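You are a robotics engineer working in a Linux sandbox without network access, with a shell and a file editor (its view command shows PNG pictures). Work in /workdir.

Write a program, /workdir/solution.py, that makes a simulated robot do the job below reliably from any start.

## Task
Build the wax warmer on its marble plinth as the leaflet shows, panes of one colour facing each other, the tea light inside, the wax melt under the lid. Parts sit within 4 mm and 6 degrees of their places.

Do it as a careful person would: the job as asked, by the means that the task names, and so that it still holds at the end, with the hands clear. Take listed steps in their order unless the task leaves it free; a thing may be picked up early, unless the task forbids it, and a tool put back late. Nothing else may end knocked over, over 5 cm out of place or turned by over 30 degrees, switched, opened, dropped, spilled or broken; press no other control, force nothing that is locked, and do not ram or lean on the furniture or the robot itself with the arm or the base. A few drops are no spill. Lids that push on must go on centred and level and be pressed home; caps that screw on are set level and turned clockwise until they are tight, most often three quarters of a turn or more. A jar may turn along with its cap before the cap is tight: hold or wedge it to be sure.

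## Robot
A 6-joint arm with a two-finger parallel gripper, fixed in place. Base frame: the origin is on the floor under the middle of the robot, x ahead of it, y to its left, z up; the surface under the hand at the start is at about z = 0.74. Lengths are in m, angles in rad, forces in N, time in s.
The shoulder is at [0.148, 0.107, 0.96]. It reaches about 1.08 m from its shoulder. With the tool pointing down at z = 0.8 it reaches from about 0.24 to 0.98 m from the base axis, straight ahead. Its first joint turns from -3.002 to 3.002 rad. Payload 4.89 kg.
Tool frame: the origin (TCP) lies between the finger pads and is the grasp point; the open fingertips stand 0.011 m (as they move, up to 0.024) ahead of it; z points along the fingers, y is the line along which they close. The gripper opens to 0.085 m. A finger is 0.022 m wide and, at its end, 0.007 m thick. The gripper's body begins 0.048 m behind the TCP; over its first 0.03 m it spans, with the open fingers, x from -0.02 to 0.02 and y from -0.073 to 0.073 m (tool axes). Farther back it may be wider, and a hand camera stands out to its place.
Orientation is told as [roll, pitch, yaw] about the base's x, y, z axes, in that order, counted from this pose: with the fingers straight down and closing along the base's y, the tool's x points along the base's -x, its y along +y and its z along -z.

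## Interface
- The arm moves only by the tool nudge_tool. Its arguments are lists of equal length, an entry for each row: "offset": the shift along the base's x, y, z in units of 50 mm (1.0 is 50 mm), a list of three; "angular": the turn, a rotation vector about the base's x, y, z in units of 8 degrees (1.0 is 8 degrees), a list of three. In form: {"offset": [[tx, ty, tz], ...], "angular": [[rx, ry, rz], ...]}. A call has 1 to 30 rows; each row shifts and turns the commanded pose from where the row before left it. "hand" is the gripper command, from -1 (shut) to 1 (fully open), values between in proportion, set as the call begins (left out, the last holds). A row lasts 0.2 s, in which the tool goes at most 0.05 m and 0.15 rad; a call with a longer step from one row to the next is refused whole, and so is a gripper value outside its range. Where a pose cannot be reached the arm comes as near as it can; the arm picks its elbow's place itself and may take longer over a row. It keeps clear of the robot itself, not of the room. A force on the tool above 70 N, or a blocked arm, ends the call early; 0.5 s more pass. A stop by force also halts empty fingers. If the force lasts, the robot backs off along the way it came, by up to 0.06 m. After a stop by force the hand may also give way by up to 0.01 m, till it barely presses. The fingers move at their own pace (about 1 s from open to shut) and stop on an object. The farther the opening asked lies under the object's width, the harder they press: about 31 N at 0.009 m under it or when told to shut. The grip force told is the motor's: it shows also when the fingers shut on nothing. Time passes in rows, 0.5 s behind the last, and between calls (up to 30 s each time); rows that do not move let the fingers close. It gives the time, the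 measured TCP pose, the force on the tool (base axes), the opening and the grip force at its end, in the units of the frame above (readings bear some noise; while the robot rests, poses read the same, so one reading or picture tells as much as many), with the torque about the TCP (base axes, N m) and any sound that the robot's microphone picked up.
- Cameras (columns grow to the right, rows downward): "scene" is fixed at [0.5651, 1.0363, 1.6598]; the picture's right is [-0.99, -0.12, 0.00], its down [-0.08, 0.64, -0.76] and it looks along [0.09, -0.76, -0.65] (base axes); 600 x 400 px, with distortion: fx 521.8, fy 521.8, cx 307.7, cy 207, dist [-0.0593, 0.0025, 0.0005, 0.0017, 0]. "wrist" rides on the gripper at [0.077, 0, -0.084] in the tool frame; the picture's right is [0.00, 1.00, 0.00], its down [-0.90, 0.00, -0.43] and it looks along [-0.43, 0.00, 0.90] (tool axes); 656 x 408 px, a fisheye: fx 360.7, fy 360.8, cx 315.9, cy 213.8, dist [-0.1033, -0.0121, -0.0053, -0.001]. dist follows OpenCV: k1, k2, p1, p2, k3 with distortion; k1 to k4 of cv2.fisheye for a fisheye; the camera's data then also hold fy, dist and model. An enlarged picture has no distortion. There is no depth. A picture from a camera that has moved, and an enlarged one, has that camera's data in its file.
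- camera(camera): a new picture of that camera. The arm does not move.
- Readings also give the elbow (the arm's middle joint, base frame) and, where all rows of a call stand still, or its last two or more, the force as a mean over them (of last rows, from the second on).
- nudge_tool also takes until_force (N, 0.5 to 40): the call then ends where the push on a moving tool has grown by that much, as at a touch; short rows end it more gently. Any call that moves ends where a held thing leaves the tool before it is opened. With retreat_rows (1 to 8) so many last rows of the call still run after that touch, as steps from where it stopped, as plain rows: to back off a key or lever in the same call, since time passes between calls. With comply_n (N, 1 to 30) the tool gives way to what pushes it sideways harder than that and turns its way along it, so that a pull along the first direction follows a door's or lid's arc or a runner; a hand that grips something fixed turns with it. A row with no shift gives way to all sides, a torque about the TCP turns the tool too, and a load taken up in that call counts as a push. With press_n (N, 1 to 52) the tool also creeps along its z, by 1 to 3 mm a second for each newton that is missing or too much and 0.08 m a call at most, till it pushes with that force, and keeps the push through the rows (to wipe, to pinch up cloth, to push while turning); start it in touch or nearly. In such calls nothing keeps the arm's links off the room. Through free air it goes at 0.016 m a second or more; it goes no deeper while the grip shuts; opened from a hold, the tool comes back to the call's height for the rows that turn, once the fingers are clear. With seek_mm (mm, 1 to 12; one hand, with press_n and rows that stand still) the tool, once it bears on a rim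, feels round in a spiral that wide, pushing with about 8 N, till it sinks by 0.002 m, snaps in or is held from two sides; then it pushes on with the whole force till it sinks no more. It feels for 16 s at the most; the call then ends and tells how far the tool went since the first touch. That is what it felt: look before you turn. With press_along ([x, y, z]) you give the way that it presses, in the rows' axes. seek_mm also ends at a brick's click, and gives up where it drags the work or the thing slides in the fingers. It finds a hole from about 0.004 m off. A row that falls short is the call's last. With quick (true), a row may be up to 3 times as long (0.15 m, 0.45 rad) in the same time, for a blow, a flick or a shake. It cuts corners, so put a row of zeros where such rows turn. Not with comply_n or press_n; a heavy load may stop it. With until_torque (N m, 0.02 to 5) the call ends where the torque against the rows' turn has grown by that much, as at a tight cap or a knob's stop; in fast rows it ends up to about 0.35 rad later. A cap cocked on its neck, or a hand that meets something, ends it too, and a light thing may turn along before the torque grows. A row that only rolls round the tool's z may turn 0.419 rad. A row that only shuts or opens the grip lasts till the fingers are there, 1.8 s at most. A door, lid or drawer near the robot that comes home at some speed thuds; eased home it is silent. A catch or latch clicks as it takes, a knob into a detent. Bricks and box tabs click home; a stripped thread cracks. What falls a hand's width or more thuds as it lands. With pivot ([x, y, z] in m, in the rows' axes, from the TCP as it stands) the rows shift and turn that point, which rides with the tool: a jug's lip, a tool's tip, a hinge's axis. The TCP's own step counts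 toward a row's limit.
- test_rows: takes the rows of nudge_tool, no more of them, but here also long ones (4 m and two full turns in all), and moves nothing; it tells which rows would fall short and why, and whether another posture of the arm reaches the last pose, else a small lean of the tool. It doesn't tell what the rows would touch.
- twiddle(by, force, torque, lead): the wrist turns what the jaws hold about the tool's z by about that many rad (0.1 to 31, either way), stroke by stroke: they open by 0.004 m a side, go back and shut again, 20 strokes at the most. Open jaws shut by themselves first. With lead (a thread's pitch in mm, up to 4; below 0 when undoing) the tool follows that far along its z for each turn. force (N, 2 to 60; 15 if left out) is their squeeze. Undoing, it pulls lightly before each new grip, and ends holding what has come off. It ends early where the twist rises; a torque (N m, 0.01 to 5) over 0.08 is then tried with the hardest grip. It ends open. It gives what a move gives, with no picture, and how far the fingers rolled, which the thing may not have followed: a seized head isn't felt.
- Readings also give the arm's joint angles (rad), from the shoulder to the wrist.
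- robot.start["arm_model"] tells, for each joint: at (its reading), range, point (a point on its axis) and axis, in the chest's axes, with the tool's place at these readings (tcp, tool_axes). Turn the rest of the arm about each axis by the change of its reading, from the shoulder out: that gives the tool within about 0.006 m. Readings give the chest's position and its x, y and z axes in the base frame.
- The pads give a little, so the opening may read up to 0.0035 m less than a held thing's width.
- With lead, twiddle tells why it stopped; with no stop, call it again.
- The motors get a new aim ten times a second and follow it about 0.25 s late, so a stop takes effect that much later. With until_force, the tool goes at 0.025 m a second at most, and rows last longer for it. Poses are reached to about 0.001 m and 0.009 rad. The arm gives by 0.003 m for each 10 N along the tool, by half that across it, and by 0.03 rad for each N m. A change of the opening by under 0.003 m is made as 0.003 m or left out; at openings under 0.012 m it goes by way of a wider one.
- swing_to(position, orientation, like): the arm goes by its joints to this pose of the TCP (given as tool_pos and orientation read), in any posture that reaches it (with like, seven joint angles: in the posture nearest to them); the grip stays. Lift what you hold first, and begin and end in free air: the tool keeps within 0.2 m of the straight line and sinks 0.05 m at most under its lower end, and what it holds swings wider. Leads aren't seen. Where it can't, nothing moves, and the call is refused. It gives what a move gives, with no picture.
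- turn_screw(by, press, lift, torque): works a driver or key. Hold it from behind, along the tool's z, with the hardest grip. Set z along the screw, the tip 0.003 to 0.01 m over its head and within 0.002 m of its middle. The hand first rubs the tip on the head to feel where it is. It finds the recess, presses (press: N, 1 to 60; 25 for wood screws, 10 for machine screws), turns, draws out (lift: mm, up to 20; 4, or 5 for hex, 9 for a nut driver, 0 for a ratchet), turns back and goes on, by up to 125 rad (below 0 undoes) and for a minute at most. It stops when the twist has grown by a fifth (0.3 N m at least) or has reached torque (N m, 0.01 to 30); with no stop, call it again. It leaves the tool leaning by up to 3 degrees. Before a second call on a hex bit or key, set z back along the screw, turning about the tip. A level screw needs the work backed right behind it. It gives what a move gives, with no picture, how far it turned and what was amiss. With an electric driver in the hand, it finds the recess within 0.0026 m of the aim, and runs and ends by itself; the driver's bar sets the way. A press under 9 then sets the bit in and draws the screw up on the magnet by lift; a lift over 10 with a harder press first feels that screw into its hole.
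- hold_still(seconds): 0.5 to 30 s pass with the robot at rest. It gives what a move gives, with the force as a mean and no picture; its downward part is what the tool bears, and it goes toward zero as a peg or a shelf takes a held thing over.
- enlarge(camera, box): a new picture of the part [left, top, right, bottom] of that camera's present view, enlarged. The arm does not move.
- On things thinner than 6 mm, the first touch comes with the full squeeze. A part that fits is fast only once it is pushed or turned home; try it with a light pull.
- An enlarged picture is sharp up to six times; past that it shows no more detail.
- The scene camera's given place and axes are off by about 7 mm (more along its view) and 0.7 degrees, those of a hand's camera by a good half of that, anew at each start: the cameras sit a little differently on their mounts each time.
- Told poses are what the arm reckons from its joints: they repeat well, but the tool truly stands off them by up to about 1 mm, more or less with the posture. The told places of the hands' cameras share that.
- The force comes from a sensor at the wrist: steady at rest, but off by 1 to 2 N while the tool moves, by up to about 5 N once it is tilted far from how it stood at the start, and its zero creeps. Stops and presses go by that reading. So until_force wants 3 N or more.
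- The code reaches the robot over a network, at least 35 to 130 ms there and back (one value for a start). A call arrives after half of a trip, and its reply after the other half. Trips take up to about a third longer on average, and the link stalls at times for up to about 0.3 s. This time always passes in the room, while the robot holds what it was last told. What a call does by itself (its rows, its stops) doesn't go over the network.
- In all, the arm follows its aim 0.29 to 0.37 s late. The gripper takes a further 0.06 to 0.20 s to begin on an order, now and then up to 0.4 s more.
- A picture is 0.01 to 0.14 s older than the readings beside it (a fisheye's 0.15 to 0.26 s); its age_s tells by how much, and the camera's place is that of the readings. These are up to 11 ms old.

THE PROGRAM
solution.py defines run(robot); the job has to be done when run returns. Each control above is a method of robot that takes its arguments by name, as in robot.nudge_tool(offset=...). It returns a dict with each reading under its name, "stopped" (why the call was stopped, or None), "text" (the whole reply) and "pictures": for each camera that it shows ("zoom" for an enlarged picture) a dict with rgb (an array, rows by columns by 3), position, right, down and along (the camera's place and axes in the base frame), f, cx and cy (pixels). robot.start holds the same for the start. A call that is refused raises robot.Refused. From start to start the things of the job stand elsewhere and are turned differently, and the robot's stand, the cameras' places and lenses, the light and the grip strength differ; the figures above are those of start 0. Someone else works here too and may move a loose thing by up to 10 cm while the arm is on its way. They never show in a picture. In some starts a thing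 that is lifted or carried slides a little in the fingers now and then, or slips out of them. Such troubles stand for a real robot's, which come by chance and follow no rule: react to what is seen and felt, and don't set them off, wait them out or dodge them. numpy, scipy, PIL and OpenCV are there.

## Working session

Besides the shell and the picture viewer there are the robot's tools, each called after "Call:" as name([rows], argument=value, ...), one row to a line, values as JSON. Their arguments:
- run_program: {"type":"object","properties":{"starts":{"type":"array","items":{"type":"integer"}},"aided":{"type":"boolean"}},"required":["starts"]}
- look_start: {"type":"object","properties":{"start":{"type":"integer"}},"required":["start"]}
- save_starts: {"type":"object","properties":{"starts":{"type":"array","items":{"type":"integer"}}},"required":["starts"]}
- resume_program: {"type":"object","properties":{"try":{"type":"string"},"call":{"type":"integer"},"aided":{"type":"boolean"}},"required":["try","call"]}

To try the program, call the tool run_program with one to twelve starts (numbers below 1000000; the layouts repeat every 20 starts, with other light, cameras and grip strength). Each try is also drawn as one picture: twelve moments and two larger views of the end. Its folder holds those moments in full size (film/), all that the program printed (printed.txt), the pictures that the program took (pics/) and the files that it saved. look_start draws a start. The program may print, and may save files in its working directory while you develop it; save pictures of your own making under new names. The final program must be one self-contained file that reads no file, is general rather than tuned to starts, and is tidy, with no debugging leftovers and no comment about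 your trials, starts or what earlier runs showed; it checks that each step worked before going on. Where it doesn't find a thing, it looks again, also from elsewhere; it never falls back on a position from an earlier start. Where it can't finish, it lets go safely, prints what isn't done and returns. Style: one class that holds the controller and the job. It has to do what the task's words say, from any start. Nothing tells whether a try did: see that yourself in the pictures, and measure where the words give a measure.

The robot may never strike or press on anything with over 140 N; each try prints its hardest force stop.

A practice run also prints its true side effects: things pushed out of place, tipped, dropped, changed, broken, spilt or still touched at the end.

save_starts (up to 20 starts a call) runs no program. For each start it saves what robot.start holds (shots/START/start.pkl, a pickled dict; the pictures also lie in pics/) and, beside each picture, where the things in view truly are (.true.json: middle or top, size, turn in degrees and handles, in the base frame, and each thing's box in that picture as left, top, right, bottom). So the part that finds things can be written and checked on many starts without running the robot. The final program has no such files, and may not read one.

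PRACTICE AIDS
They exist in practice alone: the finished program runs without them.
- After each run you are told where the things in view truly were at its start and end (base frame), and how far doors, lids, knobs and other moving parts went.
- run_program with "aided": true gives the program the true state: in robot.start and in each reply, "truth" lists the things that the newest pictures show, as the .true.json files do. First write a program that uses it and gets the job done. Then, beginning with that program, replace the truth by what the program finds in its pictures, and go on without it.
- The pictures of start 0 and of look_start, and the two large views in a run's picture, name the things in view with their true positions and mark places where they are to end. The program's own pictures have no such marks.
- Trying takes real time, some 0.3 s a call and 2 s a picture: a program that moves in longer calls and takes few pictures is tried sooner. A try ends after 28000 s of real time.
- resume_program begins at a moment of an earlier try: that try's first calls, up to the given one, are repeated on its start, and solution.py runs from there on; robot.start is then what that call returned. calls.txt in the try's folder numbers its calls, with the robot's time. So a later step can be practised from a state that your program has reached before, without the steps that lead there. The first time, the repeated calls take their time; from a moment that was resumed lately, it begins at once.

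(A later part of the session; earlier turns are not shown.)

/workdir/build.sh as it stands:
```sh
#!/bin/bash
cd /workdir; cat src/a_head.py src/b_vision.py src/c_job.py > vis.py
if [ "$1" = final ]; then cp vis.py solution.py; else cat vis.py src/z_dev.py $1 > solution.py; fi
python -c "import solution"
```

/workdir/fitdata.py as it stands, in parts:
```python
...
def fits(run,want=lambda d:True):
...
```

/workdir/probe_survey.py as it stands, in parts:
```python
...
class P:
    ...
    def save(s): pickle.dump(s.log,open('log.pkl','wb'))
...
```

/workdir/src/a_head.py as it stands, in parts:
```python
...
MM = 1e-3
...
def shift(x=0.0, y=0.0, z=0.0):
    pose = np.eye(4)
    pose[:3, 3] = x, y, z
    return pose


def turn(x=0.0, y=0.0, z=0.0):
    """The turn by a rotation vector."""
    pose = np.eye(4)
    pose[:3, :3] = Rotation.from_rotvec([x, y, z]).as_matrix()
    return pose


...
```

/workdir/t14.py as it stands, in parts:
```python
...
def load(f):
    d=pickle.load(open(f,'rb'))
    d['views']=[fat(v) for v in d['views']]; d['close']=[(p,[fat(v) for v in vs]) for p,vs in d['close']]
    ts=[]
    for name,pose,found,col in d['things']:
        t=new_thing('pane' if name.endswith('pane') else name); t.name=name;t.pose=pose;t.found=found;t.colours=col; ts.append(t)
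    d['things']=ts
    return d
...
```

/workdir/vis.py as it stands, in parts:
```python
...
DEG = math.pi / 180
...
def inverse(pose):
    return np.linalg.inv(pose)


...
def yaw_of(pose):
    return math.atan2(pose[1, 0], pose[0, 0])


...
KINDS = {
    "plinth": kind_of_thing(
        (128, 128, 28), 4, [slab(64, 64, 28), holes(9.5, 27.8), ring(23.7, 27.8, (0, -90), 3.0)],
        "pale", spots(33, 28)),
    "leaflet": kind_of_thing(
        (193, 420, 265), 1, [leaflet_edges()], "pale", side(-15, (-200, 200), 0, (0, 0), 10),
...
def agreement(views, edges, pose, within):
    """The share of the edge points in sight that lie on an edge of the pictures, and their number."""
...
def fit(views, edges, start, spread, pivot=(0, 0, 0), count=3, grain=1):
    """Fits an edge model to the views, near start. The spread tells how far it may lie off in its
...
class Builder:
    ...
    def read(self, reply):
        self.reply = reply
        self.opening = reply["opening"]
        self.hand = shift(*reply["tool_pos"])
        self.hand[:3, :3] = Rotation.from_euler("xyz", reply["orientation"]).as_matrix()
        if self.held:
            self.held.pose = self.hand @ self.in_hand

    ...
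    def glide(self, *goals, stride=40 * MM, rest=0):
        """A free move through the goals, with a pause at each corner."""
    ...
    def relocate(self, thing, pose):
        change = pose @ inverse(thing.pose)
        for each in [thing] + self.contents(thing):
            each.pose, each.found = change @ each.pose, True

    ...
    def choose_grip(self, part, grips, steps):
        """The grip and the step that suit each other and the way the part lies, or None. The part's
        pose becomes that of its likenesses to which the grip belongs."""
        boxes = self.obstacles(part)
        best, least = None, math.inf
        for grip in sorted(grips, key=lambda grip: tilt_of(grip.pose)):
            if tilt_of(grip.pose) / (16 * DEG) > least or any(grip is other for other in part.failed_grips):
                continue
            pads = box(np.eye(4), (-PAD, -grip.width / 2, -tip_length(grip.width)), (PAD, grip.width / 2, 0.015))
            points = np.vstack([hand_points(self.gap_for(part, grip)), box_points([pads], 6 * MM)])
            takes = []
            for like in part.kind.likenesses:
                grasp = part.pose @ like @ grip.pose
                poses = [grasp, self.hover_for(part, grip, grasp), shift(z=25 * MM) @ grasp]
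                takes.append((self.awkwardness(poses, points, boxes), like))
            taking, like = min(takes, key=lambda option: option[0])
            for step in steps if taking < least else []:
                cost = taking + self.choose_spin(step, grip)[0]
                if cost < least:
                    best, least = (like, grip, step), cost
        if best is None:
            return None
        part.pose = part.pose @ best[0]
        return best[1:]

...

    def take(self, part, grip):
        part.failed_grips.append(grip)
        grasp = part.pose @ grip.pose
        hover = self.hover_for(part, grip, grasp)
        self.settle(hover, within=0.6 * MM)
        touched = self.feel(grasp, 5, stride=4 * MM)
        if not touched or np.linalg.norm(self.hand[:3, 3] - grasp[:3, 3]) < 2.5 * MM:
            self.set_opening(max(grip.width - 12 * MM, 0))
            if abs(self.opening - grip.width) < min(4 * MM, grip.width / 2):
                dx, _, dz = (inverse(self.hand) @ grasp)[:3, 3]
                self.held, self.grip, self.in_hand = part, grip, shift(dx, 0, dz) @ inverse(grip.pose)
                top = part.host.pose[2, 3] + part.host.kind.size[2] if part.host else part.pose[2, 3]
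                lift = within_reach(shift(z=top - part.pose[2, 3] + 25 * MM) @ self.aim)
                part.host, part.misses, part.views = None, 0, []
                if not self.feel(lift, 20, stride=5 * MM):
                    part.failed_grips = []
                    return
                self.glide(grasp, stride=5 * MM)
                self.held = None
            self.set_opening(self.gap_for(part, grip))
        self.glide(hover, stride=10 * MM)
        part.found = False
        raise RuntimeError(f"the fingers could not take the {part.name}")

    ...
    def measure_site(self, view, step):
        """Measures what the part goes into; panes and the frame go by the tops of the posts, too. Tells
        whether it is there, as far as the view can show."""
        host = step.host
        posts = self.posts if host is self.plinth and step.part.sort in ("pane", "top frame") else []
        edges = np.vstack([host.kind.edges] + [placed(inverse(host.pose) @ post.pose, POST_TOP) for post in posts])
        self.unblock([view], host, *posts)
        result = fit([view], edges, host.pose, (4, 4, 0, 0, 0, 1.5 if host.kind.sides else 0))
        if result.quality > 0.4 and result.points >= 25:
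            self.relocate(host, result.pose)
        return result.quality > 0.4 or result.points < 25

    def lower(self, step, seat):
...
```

```bash
cd /workdir && cat fitdata.py && python - <<'E'
from PIL import Image
ims=[Image.open(f'runs/024_start68/fit{n:03d}.jpg').resize((600,600)) for n in (82,84,92,100)]
o=Image.new('RGB',(1200,1200))
for k,i in enumerate(ims): o.paste(i,(600*(k%2),600*(k//2)))
o.save('/workdir/v68.png')
E
grep -h "fit#.* \[4.0, 4.0, 0.0" runs/024_start*/log.txt | awk '{print $4}' | sort | uniq -c; grep  "fit#.* 1554 " runs/024_start*/log.txt | cut -c10-140 | awk 'NR%1==0' | head -80
```

```text
import glob,pickle,numpy as np
from PIL import Image
from vis import *
N={len(k.edges):n for n,k in KINDS.items()}
def fits(run,want=lambda d:True):
    D=pickle.load(open(run+'/fits.pkl','rb')); idx={}
    try: idx=pickle.load(open(run+'/idx.pkl','rb'))
    except Exception:
        for f in glob.glob(run+'/pics/*.png'): idx[int(np.array(Image.open(f).convert('RGB')).sum())]=f
        pickle.dump(idx,open(run+'/idx.pkl','wb'))
    for i,d in enumerate(D):
        d['i']=i; d['kind']=N.get(len(d['edges']),str(len(d['edges'])))
        d['at']=([x for x in d['where'] if x in('spot','measure_hold','measure_site','is_seated','calibrate','search')] or [''])[-1]
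        if not want(d): continue
        vs=[]
        for v in d['views']:
            w=make_view(dict(rgb=np.array(Image.open(idx[v['key']]).convert('RGB')),right=[1,0,0],down=[0,1,0],along=[0,0,1],position=[0,0,0],f=1,cx=0,cy=0),np.eye(4))
            for k,x in v.items(): setattr(w,k,x)
            vs.append(w)
        d['views']=vs; d['edges']=d['edges'].astype(float)
        yield d
    138 [4.0,
start64/log.txt: 282.9   fit#59 1554 [4.0, 4.0, 0.0, 0.0, 0.0, 1.5] d [0.0, -0.3, 0.0, 0.0, 0.0, -0.0] q 0.68 n 543
start64/log.txt: 324.7   fit#66 1554 [4.0, 4.0, 0.0, 0.0, 0.0, 1.5] d [0.2, 0.4, 0.0, -0.0, 0.0, -0.1] q 0.59 n 502
start64/log.txt: 363.5   fit#72 1554 [4.0, 4.0, 0.0, 0.0, 0.0, 1.5] d [-0.1, 0.2, -0.0, -0.0, 0.0, 0.0] q 0.73 n 494
start64/log.txt: 407.0   fit#79 1554 [4.0, 4.0, 0.0, 0.0, 0.0, 1.5] d [-0.0, 0.0, -0.0, -0.0, -0.0, 0.2] q 0.71 n 448
start64/log.txt: 452.4   fit#84 1554 [4.0, 4.0, 0.0, 0.0, 0.0, 1.5] d [-0.2, -0.2, 0.0, 0.0, -0.0, -0.2] q 0.80 n 140
start65/log.txt: 280.8   fit#59 1554 [4.0, 4.0, 0.0, 0.0, 0.0, 1.5] d [-0.1, 0.1, 0.0, -0.0, -0.0, 0.0] q 0.61 n 552
start65/log.txt: 318.2   fit#66 1554 [4.0, 4.0, 0.0, 0.0, 0.0, 1.5] d [0.0, -0.2, -0.0, -0.0, 0.0, -0.0] q 0.57 n 491
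start65/log.txt: 360.0   fit#73 1554 [4.0, 4.0, 0.0, 0.0, 0.0, 1.5] d [-0.1, -0.2, -0.0, 0.0, 0.0, -0.1] q 0.61 n 466
start65/log.txt: 406.4   fit#80 1554 [4.0, 4.0, 0.0, 0.0, 0.0, 1.5] d [0.0, 0.4, -0.0, 0.0, -0.0, -0.1] q 0.64 n 434
start65/log.txt: 449.8   fit#86 1554 [4.0, 4.0, 0.0, 0.0, 0.0, 1.5] d [0.2, 0.0, 0.0, 0.0, 0.0, 0.2] q 0.49 n 138
start66/log.txt: 276.8   fit#60 1554 [4.0, 4.0, 0.0, 0.0, 0.0, 1.5] d [0.4, -0.4, 0.0, -0.0, 0.0, 0.1] q 0.55 n 533
start66/log.txt: 317.0   fit#67 1554 [4.0, 4.0, 0.0, 0.0, 0.0, 1.5] d [-0.3, -0.0, -0.0, -0.0, 0.0, -0.1] q 0.53 n 463
start66/log.txt: 427.7   fit#104 1554 [4.0, 4.0, 0.0, 0.0, 0.0, 1.5] d [0.1, 0.1, 0.0, 0.0, -0.0, -0.1] q 0.66 n 536
start66/log.txt: 473.2   fit#110 1554 [4.0, 4.0, 0.0, 0.0, 0.0, 1.5] d [0.1, -0.2, -0.0, -0.0, -0.0, -0.0] q 0.60 n 416
start66/log.txt: 515.7   fit#116 1554 [4.0, 4.0, 0.0, 0.0, 0.0, 1.5] d [-0.4, 0.4, -0.0, -0.0, -0.0, 0.1] q 0.61 n 136
start67/log.txt: 270.0   fit#57 1554 [4.0, 4.0, 0.0, 0.0, 0.0, 1.5] d [-0.1, -0.0, 0.0, -0.0, -0.0, -0.2] q 0.56 n 602
start67/log.txt: 311.3   fit#63 1554 [4.0, 4.0, 0.0, 0.0, 0.0, 1.5] d [-0.1, 0.1, 0.0, -0.0, -0.0, 0.2] q 0.64 n 562
start67/log.txt: 352.2   fit#69 1554 [4.0, 4.0, 0.0, 0.0, 0.0, 1.5] d [0.5, -0.1, 0.0, 0.0, 0.0, 0.1] q 0.67 n 561
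start67/log.txt: 398.3   fit#76 1554 [4.0, 4.0, 0.0, 0.0, 0.0, 1.5] d [-0.2, -0.0, 0.0, 0.0, -0.0, -0.3] q 0.61 n 513
start67/log.txt: 444.2   fit#82 1554 [4.0, 4.0, 0.0, 0.0, 0.0, 1.5] d [-0.1, 0.2, -0.0, -0.0, -0.0, 0.2] q 0.58 n 126
start68/log.txt: 280.3   fit#58 1554 [4.0, 4.0, 0.0, 0.0, 0.0, 1.5] d [0.5, -0.1, -0.0, 0.0, 0.0, 0.2] q 0.53 n 624
start68/log.txt: 318.2   fit#65 1554 [4.0, 4.0, 0.0, 0.0, 0.0, 1.5] d [-0.5, -0.1, -0.0, -0.0, -0.0, 0.0] q 0.63 n 562
start68/log.txt: 360.2   fit#72 1554 [4.0, 4.0, 0.0, 0.0, 0.0, 1.5] d [0.3, 0.4, -0.0, 0.0, 0.0, -0.0] q 0.62 n 567
start68/log.txt: 405.7   fit#78 1554 [4.0, 4.0, 0.0, 0.0, 0.0, 1.5] d [0.3, -0.7, -0.0, 0.0, -0.0, -0.1] q 0.61 n 500
start68/log.txt: 490.3   fit#84 1554 [4.0, 4.0, 0.0, 0.0, 0.0, 1.5] d [0.4, -3.1, 0.0, 0.0, -0.0, 2.4] q 0.49 n 87
start68/log.txt: 497.3   fit#88 1554 [4.0, 4.0, 0.0, 0.0, 0.0, 1.5] d [-0.0, 0.0, 0.0, 0.0, -0.0, 0.0] q 0.00 n 0
start68/log.txt: 503.7   fit#92 1554 [4.0, 4.0, 0.0, 0.0, 0.0, 1.5] d [0.5, -0.0, -0.0, -0.0, -0.0, 0.3] q 0.88 n 48
start68/log.txt: 600.8   fit#100 1554 [4.0, 4.0, 0.0, 0.0, 0.0, 1.5] d [-1.2, 3.7, -0.0, -0.0, -0.0, -2.8] q 0.55 n 148
start69/log.txt: 281.2   fit#59 1554 [4.0, 4.0, 0.0, 0.0, 0.0, 1.5] d [-0.1, 0.2, 0.0, 0.0, 0.0, -0.3] q 0.72 n 541
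start69/log.txt: 323.4   fit#66 1554 [4.0, 4.0, 0.0, 0.0, 0.0, 1.5] d [-0.0, 0.1, -0.0, -0.0, 0.0, -0.0] q 0.70 n 498
start69/log.txt: 361.4   fit#73 1554 [4.0, 4.0, 0.0, 0.0, 0.0, 1.5] d [0.2, -0.5, 0.0, 0.0, 0.0, 0.1] q 0.62 n 488
start69/log.txt: 403.8   fit#79 1554 [4.0, 4.0, 0.0, 0.0, 0.0, 1.5] d [-0.4, 0.4, 0.0, 0.0, -0.0, -0.0] q 0.75 n 438
start69/log.txt: 445.6   fit#85 1554 [4.0, 4.0, 0.0, 0.0, 0.0, 1.5] d [0.0, 0.2, -0.0, -0.0, -0.0, 0.3] q 0.68 n 122
start70/log.txt: 329.2   fit#72 1554 [4.0, 4.0, 0.0, 0.0, 0.0, 1.5] d [0.2, 0.4, -0.0, -0.0, 0.0, -0.2] q 0.64 n 548
start70/log.txt: 371.6   fit#79 1554 [4.0, 4.0, 0.0, 0.0, 0.0, 1.5] d [-0.8, -0.3, -0.0, -0.0, 0.0, -0.1] q 0.54 n 493
start70/log.txt: 412.9   fit#86 1554 [4.0, 4.0, 0.0, 0.0, 0.0, 1.5] d [0.6, 0.3, -0.0, -0.0, 0.0, 0.3] q 0.71 n 477
start70/log.txt: 457.3   fit#93 1554 [4.0, 4.0, 0.0, 0.0, 0.0, 1.5] d [-0.2, -0.1, -0.0, -0.0, -0.0, -0.2] q 0.58 n 436
start70/log.txt: 497.9   fit#99 1554 [4.0, 4.0, 0.0, 0.0, 0.0, 1.5] d [-0.2, 0.1, 0.0, 0.0, -0.0, 0.1] q 0.69 n 126
start71/log.txt: 271.7   fit#59 1554 [4.0, 4.0, 0.0, 0.0, 0.0, 1.5] d [0.4, 0.2, -0.0, 0.0, 0.0, -0.4] q 0.49 n 549
start71/log.txt: 313.4   fit#66 1554 [4.0, 4.0, 0.0, 0.0, 0.0, 1.5] d [-0.3, -0.6, -0.0, 0.0, 0.0, 0.3] q 0.55 n 493
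start71/log.txt: 359.7   fit#73 1554 [4.0, 4.0, 0.0, 0.0, 0.0, 1.5] d [-0.9, 0.0, -0.0, -0.0, -0.0, -0.4] q 0.52 n 489
start71/log.txt: 406.4   fit#80 1554 [4.0, 4.0, 0.0, 0.0, 0.0, 1.5] d [0.8, 0.4, 0.0, 0.0, 0.0, 0.4] q 0.77 n 439
start71/log.txt: 449.8   fit#86 1554 [4.0, 4.0, 0.0, 0.0, 0.0, 1.5] d [0.0, 0.0, 0.0, 0.0, -0.0, 0.2] q 0.51 n 138
start72/log.txt: 320.1   fit#65 1554 [4.0, 4.0, 0.0, 0.0, 0.0, 1.5] d [0.8, -0.7, 0.0, 0.0, 0.0, 0.2] q 0.60 n 549
start72/log.txt: 364.4   fit#72 1554 [4.0, 4.0, 0.0, 0.0, 0.0, 1.5] d [-0.9, 0.3, -0.0, -0.0, 0.0, -0.1] q 0.72 n 495
start72/log.txt: 408.3   fit#79 1554 [4.0, 4.0, 0.0, 0.0, 0.0, 1.5] d [0.1, 0.4, -0.0, -0.0, 0.0, -0.1] q 0.77 n 531
start72/log.txt: 452.7   fit#86 1554 [4.0, 4.0, 0.0, 0.0, 0.0, 1.5] d [0.2, -0.4, -0.0, -0.0, -0.0, -0.1] q 0.78 n 432
start72/log.txt: 495.9   fit#92 1554 [4.0, 4.0, 0.0, 0.0, 0.0, 1.5] d [-0.7, 0.4, -0.0, -0.0, -0.0, 0.1] q 0.58 n 134
start73/log.txt: 274.6   fit#58 1554 [4.0, 4.0, 0.0, 0.0, 0.0, 1.5] d [-0.0, 0.5, 0.0, -0.0, -0.0, 0.1] q 0.68 n 564
start73/log.txt: 318.9   fit#65 1554 [4.0, 4.0, 0.0, 0.0, 0.0, 1.5] d [0.6, 0.4, 0.0, -0.0, -0.0, -0.1] q 0.67 n 480
start73/log.txt: 362.6   fit#72 1554 [4.0, 4.0, 0.0, 0.0, 0.0, 1.5] d [-0.5, -0.7, 0.0, -0.0, -0.0, 0.1] q 0.75 n 482
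start73/log.txt: 406.1   fit#79 1554 [4.0, 4.0, 0.0, 0.0, 0.0, 1.5] d [-0.1, 0.1, -0.0, 0.0, -0.0, 0.0] q 0.66 n 450
start73/log.txt: 495.0   fit#86 1554 [4.0, 4.0, 0.0, 0.0, 0.0, 1.5] d [-0.1, 0.1, -0.0, -0.0, -0.0, -0.0] q 0.62 n 138
start74/log.txt: 284.8   fit#59 1554 [4.0, 4.0, 0.0, 0.0, 0.0, 1.5] d [-0.7, -0.0, 0.0, 0.0, -0.0, 0.0] q 0.61 n 560
start74/log.txt: 393.1   fit#94 1554 [4.0, 4.0, 0.0, 0.0, 0.0, 1.5] d [0.4, -0.0, 0.0, 0.0, -0.0, -0.1] q 0.72 n 570
start74/log.txt: 436.4   fit#101 1554 [4.0, 4.0, 0.0, 0.0, 0.0, 1.5] d [-0.1, 0.3, 0.0, 0.0, -0.0, 0.2] q 0.68 n 490
start74/log.txt: 481.2   fit#108 1554 [4.0, 4.0, 0.0, 0.0, 0.0, 1.5] d [0.4, 0.4, -0.0, 0.0, -0.0, -0.2] q 0.65 n 449
start74/log.txt: 521.9   fit#114 1554 [4.0, 4.0, 0.0, 0.0, 0.0, 1.5] d [-0.2, -0.5, 0.0, 0.0, -0.0, -0.0] q 0.60 n 129
start75/log.txt: 290.0   fit#59 1554 [4.0, 4.0, 0.0, 0.0, 0.0, 1.5] d [0.3, 0.3, -0.0, -0.0, 0.0, 0.1] q 0.74 n 520
start75/log.txt: 381.2   fit#92 1554 [4.0, 4.0, 0.0, 0.0, 0.0, 1.5] d [-0.5, -0.1, -0.0, -0.0, 0.0, 0.1] q 0.72 n 475
start75/log.txt: 425.3   fit#99 1554 [4.0, 4.0, 0.0, 0.0, 0.0, 1.5] d [0.3, -0.1, -0.0, -0.0, 0.0, -0.2] q 0.71 n 477
start75/log.txt: 468.5   fit#106 1554 [4.0, 4.0, 0.0, 0.0, 0.0, 1.5] d [0.0, 0.0, -0.0, -0.0, -0.0, 0.2] q 0.72 n 404
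start75/log.txt: 515.2   fit#112 1554 [4.0, 4.0, 0.0, 0.0, 0.0, 1.5] d [-0.7, -0.5, -0.0, 0.0, -0.0, -0.1] q 0.67 n 136
```

View /workdir/v68.png

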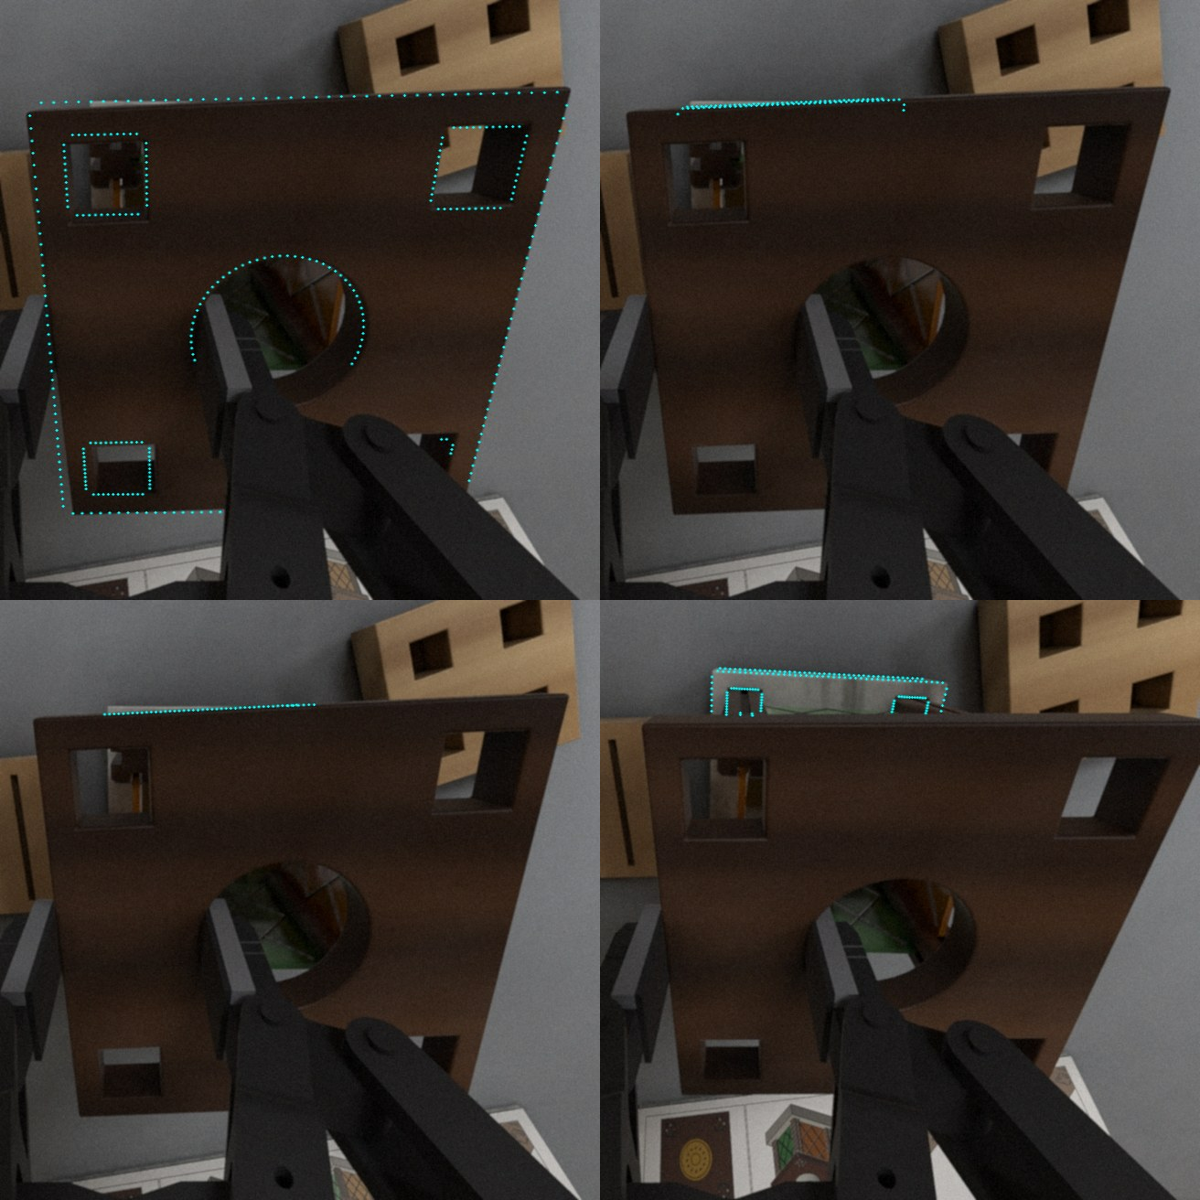

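```bash
cd /workdir && python - <<'E'
import glob,pickle,collections,numpy as np
from vis import *
R=collections.defaultdict(list)
for f in glob.glob('runs/02[1-4]_*/fits.pkl')+glob.glob('runs/017_*/fits.pkl'):
    try: D=pickle.load(open(f,'rb'))
    except Exception as e: continue
    for d in D:
        if 'measure_site' in d['where']:
            off=inverse(d['start'])@d['pose']
            R[len(d['edges'])].append((d['n'],d['q'],np.linalg.norm(off[:2,3])*1e3,abs(yaw_of(off))/DEG))
print({len(k.edges):n for n,k in KINDS.items()})
for k,v in R.items():
    v=np.array(v); print(k,len(v),'n',np.percentile(v[:,0],[0,2,10,50,100]).round(),'q',np.percentile(v[:,1],[0,2,10,50]).round(2),'d',np.percentile(v[:,2],[50,90,98,100]).round(1),'yaw',np.percentile(v[:,3],[50,98,100]).round(1))
E
for s in 66 73 70 74; do echo == $s; grep -E "install|RAISES|choose_grip|look_for.*tilt|lower|is_seated.*False|SOUND" runs/024_start$s/log.txt | grep -B3 -A8 RAISES | cut -c1-150; done
```

```text
{562: 'plinth', 178: 'leaflet', 256: 'post block', 448: 'pane stand', 204: 'candle cup', 198: 'tea light', 792: 'post', 288: 'pane', 587: 'top frame', 262: 'melting dish', 154: 'wax melt', 285: 'lid'}
562 199 n [ 69.  79.  86. 122. 243.] q [0.58 0.64 0.68 0.84] d [0.4 0.7 0.9 1.2] yaw [0.1 0.2 0.4]
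204 24 n [103. 104. 108. 111. 126.] q [0.77 0.77 0.81 0.84] d [0.4 0.9 1.1 1.1] yaw [0. 0. 0.]
1554 147 n [  0. 110. 127. 493. 676.] q [0.   0.48 0.53 0.64] d [0.4 0.7 1.1 3.9] yaw [0.1 0.5 2.8]
587 24 n [128. 128. 133. 151. 173.] q [0.74 0.75 0.77 0.84] d [0.5 0.8 1.1 1.1] yaw [0.3 0.5 0.5]
262 48 n [112. 118. 120. 144. 207.] q [0.85 0.85 0.87 0.93] d [0.4 1.  1.3 1.3] yaw [0. 0. 0.]
448 62 n [  0.  12.  56. 114. 215.] q [0.   0.07 0.5  0.81] d [0.3 1.5 5.  6.2] yaw [0.1 0.6 0.6]
== 66
 334.1   lower orange pane True cpu 0.0
 339.6 install green pane
 339.6   choose_grip green pane (0.003, [0.0, 0.0, 87.4, 0.0, 0.0, 0.0], 'plinth') cpu 0.0
 356.1 feel RAISES the green pane has left the fingers
 356.1 take RAISES the green pane has left the fingers
 390.7   look_for green pane ([750.7, -402.3, 791.5, -2.5, 0.1, 5.9], 'tilt 3', 'pane stand') cpu 18.6
 390.7   choose_grip green pane (0.003, [-3.4, 0.0, 88.7, 0.0, -8.0, 0.0], 'plinth') cpu 0.1
 444.8   lower green pane True cpu 0.0
 450.3 install green pane
 450.3   choose_grip green pane (0.003, [0.0, 0.0, 87.4, 0.0, 0.0, 0.0], 'plinth') cpu 0.0
 490.2   lower green pane True cpu 0.0
 495.6 install top frame
 495.6   choose_grip top frame (0.043, [0.0, -42.5, 24.3, 0.0, 0.0, 0.0], 'plinth') cpu 0.0
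--
 593.1 install lid
 593.1   choose_grip lid (0.016, [0.0, 0.0, 50.5, 0.0, 0.0, 0.0], 'melting dish') cpu 0.1
 612.6 SOUND ['heard: thud']
 612.6 travel RAISES the lid has left the fingers
 612.6 put RAISES the lid has left the fingers
 632.6   look_for lid ([732.0, 220.0, 759.0, 0.0, 0.0, -1.0], 'tilt 0', None) cpu 1.6
 632.6   choose_grip lid (0.016, [0.0, 0.0, 50.5, 0.0, 0.0, 0.0], 'melting dish') cpu 0.2
 656.0 SOUND ['heard: thud']
 656.0 travel RAISES the lid has left the fingers
 656.0 put RAISES the lid has left the fingers
 676.3   look_for lid ([734.0, 224.0, 759.0, -0.0, 0.0, -0.9], 'tilt 0', None) cpu 1.7
 676.3   choose_grip lid (0.016, [0.0, 0.0, 50.5, 0.0, 0.0, 0.0], 'melting dish') cpu 0.2
 708.2   lower lid True cpu 0.0
== 73
 429.0 install top frame
 429.0   choose_grip top frame (0.043, [0.0, -42.5, 24.3, 0.0, 0.0, 0.0], 'plinth') cpu 0.0
 449.6 SOUND ['heard: thud']
 449.6 travel RAISES the top frame has left the fingers
 449.6 put RAISES the top frame has left the fingers
 470.9   look_for top frame ([708.0, 104.0, 747.0, -0.0, 0.0, -28.4], 'tilt 0', None) cpu 1.7
 470.9   choose_grip top frame (0.043, [0.0, -42.5, 24.3, 0.0, 0.0, 0.0], 'plinth') cpu 0.0
 504.8   lower top frame True cpu 0.0
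 508.6 install melting dish
 508.6   choose_grip melting dish (0.058, [0.0, 0.0, 30.5, 0.0, 0.0, 0.0], 'top frame') cpu 0.1
 536.6   lower melting dish True cpu 0.0
 540.6 install wax melt
 540.6   choose_grip wax melt (0.037, [0.0, 0.0, 32.5, 0.0, 0.0, 0.0], 'melting dish') cpu 0.2
 567.0   lower wax melt True cpu 0.0
 570.9 install lid
 570.9   choose_grip lid (0.016, [0.0, 0.0, 50.5, 0.0, 0.0, 0.0], 'melting dish') cpu 0.1
 586.4 feel RAISES the lid has left the fingers
 586.4 take RAISES the lid has left the fingers
 606.5   look_for lid ([452.0, 324.0, 759.0, 0.0, 0.0, 0.1], 'tilt 0', None) cpu 1.6
 606.5   choose_grip lid (0.016, [-1.5, 0.0, 51.8, 0.0, 8.0, 0.0], 'melting dish') cpu 0.4
 641.2   lower lid True cpu 0.0
== 70
 174.6   lower post True cpu 0.0
 179.4 install post
 179.4   choose_grip post (0.018, [0.0, 0.0, 124.5, 0.0, 0.0, 0.0], 'plinth') cpu 0.0
 200.9 travel RAISES the post has left the fingers
 200.9 put RAISES the post has left the fingers
 235.5   look_for post ([450.9, -27.2, 802.0, -0.0, 0.0, 73.4], 'tilt 0', None) cpu 15.2
 235.5   choose_grip post (0.018, [0.0, 0.0, 124.5, 0.0, 0.0, 0.0], 'plinth') cpu 0.0
 275.1   lower post True cpu 0.0
 279.4 install post
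 279.4   choose_grip post (0.018, [0.0, 0.0, 124.5, 0.0, 0.0, 0.0], 'plinth') cpu 0.0
 304.3   lower post True cpu 0.0
 308.6 install orange pane
 308.6   choose_grip orange pane (0.003, [0.0, 0.0, 87.4, 0.0, 0.0, 0.0], 'plinth') cpu 0.0
== 74
 302.0   lower orange pane True cpu 0.0
 307.5 install orange pane
 307.5   choose_grip orange pane (0.003, [0.0, 0.0, 87.4, 0.0, 0.0, 0.0], 'plinth') cpu 0.0
 321.4 feel RAISES the orange pane has left the fingers
 321.4 take RAISES the orange pane has left the fingers
 354.8   look_for orange pane ([678.8, -183.6, 791.8, 0.3, 0.2, -7.9], 'tilt 0', 'pane stand') cpu 18.0
 354.8   choose_grip orange pane (0.003, [-3.4, 0.0, 88.7, 0.0, -8.0, 0.0], 'plinth') cpu 0.0
 409.2   lower orange pane True cpu 0.0
 414.9 install green pane
 414.9   choose_grip green pane (0.003, [0.0, 0.0, 87.4, 0.0, 0.0, 0.0], 'plinth') cpu 0.0
 453.4   lower green pane True cpu 0.0
 458.8 install green pane
 458.8   choose_grip green pane (0.003, [0.0, 0.0, 87.4, 0.0, 0.0, 0.0], 'plinth') cpu 0.0
```

```bash
cd /workdir && cat > t40.py <<'E'
from fitdata import *
import collections,sys
R=collections.defaultdict(list); rng=np.random.default_rng(1)
for run in sorted(glob.glob('runs/024_*'))[int(sys.argv[1])::2]:
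    for d in fits(run,lambda d:d['at']=='measure_site'):
        k=d['kind']+('f' if d['kind']=='1554' and d['n']<200 else '')
        a=rng.uniform(0,6.28); r=rng.uniform(0.015,0.1)
        st=shift(r*np.cos(a),r*np.sin(a))@d['start']@turn(z=rng.uniform(-.3,.3))
        f=fit(d['views'],d['edges'],st,d['spread'])
        R[k].append((d['q'],agreement(d['views'],d['edges'],d['pose'],0.8*MM)[0],f.quality if f.points>=25 else np.nan,agreement(d['views'],d['edges'],f.pose,0.8*MM)[0] if f.points>=25 else np.nan))
for k,v in R.items():
    v=np.array(v); print(k,len(v),'true q',np.nanpercentile(v[:,0],[0,10,50]).round(2),'loose',np.nanpercentile(v[:,1],[0,10,50]).round(2),'| false q',np.nanpercentile(v[:,2],[50,90,100]).round(2),'loose',np.nanpercentile(v[:,3],[50,90,100]).round(2))
E
(python t40.py 0 > o0.txt & python t40.py 1 > o1.txt; wait); cat o0.txt o1.txt
```

```text
plinth 33 true q [0.58 0.68 0.83] loose [0.9  0.96 0.99] | false q [0.13 0.26 0.34] loose [0.18 0.35 0.57]
candle cup 6 true q [0.81 0.82 0.84] loose [0.97 0.97 0.98] | false q [0.21 0.45 0.55] loose [0.24 0.58 0.71]
1554 24 true q [0.53 0.54 0.63] loose [0.74 0.79 0.86] | false q [0.12 0.21 0.24] loose [0.22 0.35 0.41]
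1554f 9 true q [0.  0.4 0.6] loose [0.   0.51 0.71] | false q [0.12 0.28 0.4 ] loose [0.2  0.4  0.55]
top frame 6 true q [0.74 0.78 0.91] loose [0.96 0.97 0.98] | false q [0.24 0.38 0.44] loose [0.31 0.48 0.55]
melting dish 12 true q [0.86 0.87 0.9 ] loose [0.89 0.9  0.97] | false q [0.24 0.33 0.36] loose [0.31 0.47 0.53]
plinth 30 true q [0.62 0.66 0.92] loose [0.95 0.97 0.98] | false q [0.09 0.18 0.3 ] loose [0.16 0.28 0.36]
candle cup 6 true q [0.78 0.8  0.82] loose [0.98 0.99 0.99] | false q [0.07 0.17 0.19] loose [0.09 0.25 0.27]
1554 24 true q [0.49 0.55 0.66] loose [0.68 0.81 0.86] | false q [0.09 0.16 0.18] loose [0.18 0.29 0.33]
1554f 6 true q [0.49 0.5  0.6 ] loose [0.59 0.61 0.67] | false q [0.15 0.25 0.29] loose [0.25 0.42 0.49]
top frame 6 true q [0.78 0.79 0.89] loose [0.97 0.98 0.98] | false q [0.19 0.38 0.4 ] loose [0.24 0.46 0.46]
melting dish 12 true q [0.87 0.88 0.94] loose [0.9  0.9  0.98] | false q [0.13 0.17 0.18] loose [0.16 0.28 0.29]
```

```bash
cd /workdir && python - <<'E'
p='src/c_job.py'; s=open(p).read()
old='''        if result.quality > 0.4 and result.points >= 25:
            self.relocate(host, result.pose)
        return result.quality > 0.4 or result.points < 25
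'''
new='''        shows, matches = result.points >= (100 if posts else 25), result.quality > (0.33 if posts else 0.4)
        if shows and matches:
            self.relocate(host, result.pose)
        return matches or not shows
'''
assert old in s; s=s.replace(old,new)
old='''or any(grip is other for other in part.failed_grips):'''
new='''or sum(grip is other for other in part.failed_grips) > 1:'''
assert old in s; s=s.replace(old,new)
old='''    def take(self, part, grip):
        part.failed_grips.append(grip)
'''
new='''    def take(self, part, grip):
        """Grips the part and lifts it clear. A grip that loses it gets a second chance; one that
        cannot close on it or lift it does not."""
        part.failed_grips.append(grip)
'''
assert old in s; s=s.replace(old,new)
old='''        self.glide(hover, stride=10 * MM)
        part.found = False
'''
new='''        part.failed_grips.append(grip)
        part.found = False
        self.glide(hover, stride=10 * MM)
'''
assert old in s; s=s.replace(old,new)
open(p,'w').write(s)
E
./build.sh; awk 'length>120{print FILENAME": "FNR}' vis.py; ls runs/024_start66/pics | wc -l; python - <<'E'
from PIL import Image
import glob
o=Image.new('RGB',(1280,1600))
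for k,s in enumerate((66,70,73,74)):
    im=Image.open(f'/workdir/runs/024_start{s}/film.png').crop((0,600,1280,1000)); o.paste(im,(0,400*k))
o.save('/workdir/v24.png')
E
```

```text
164
```

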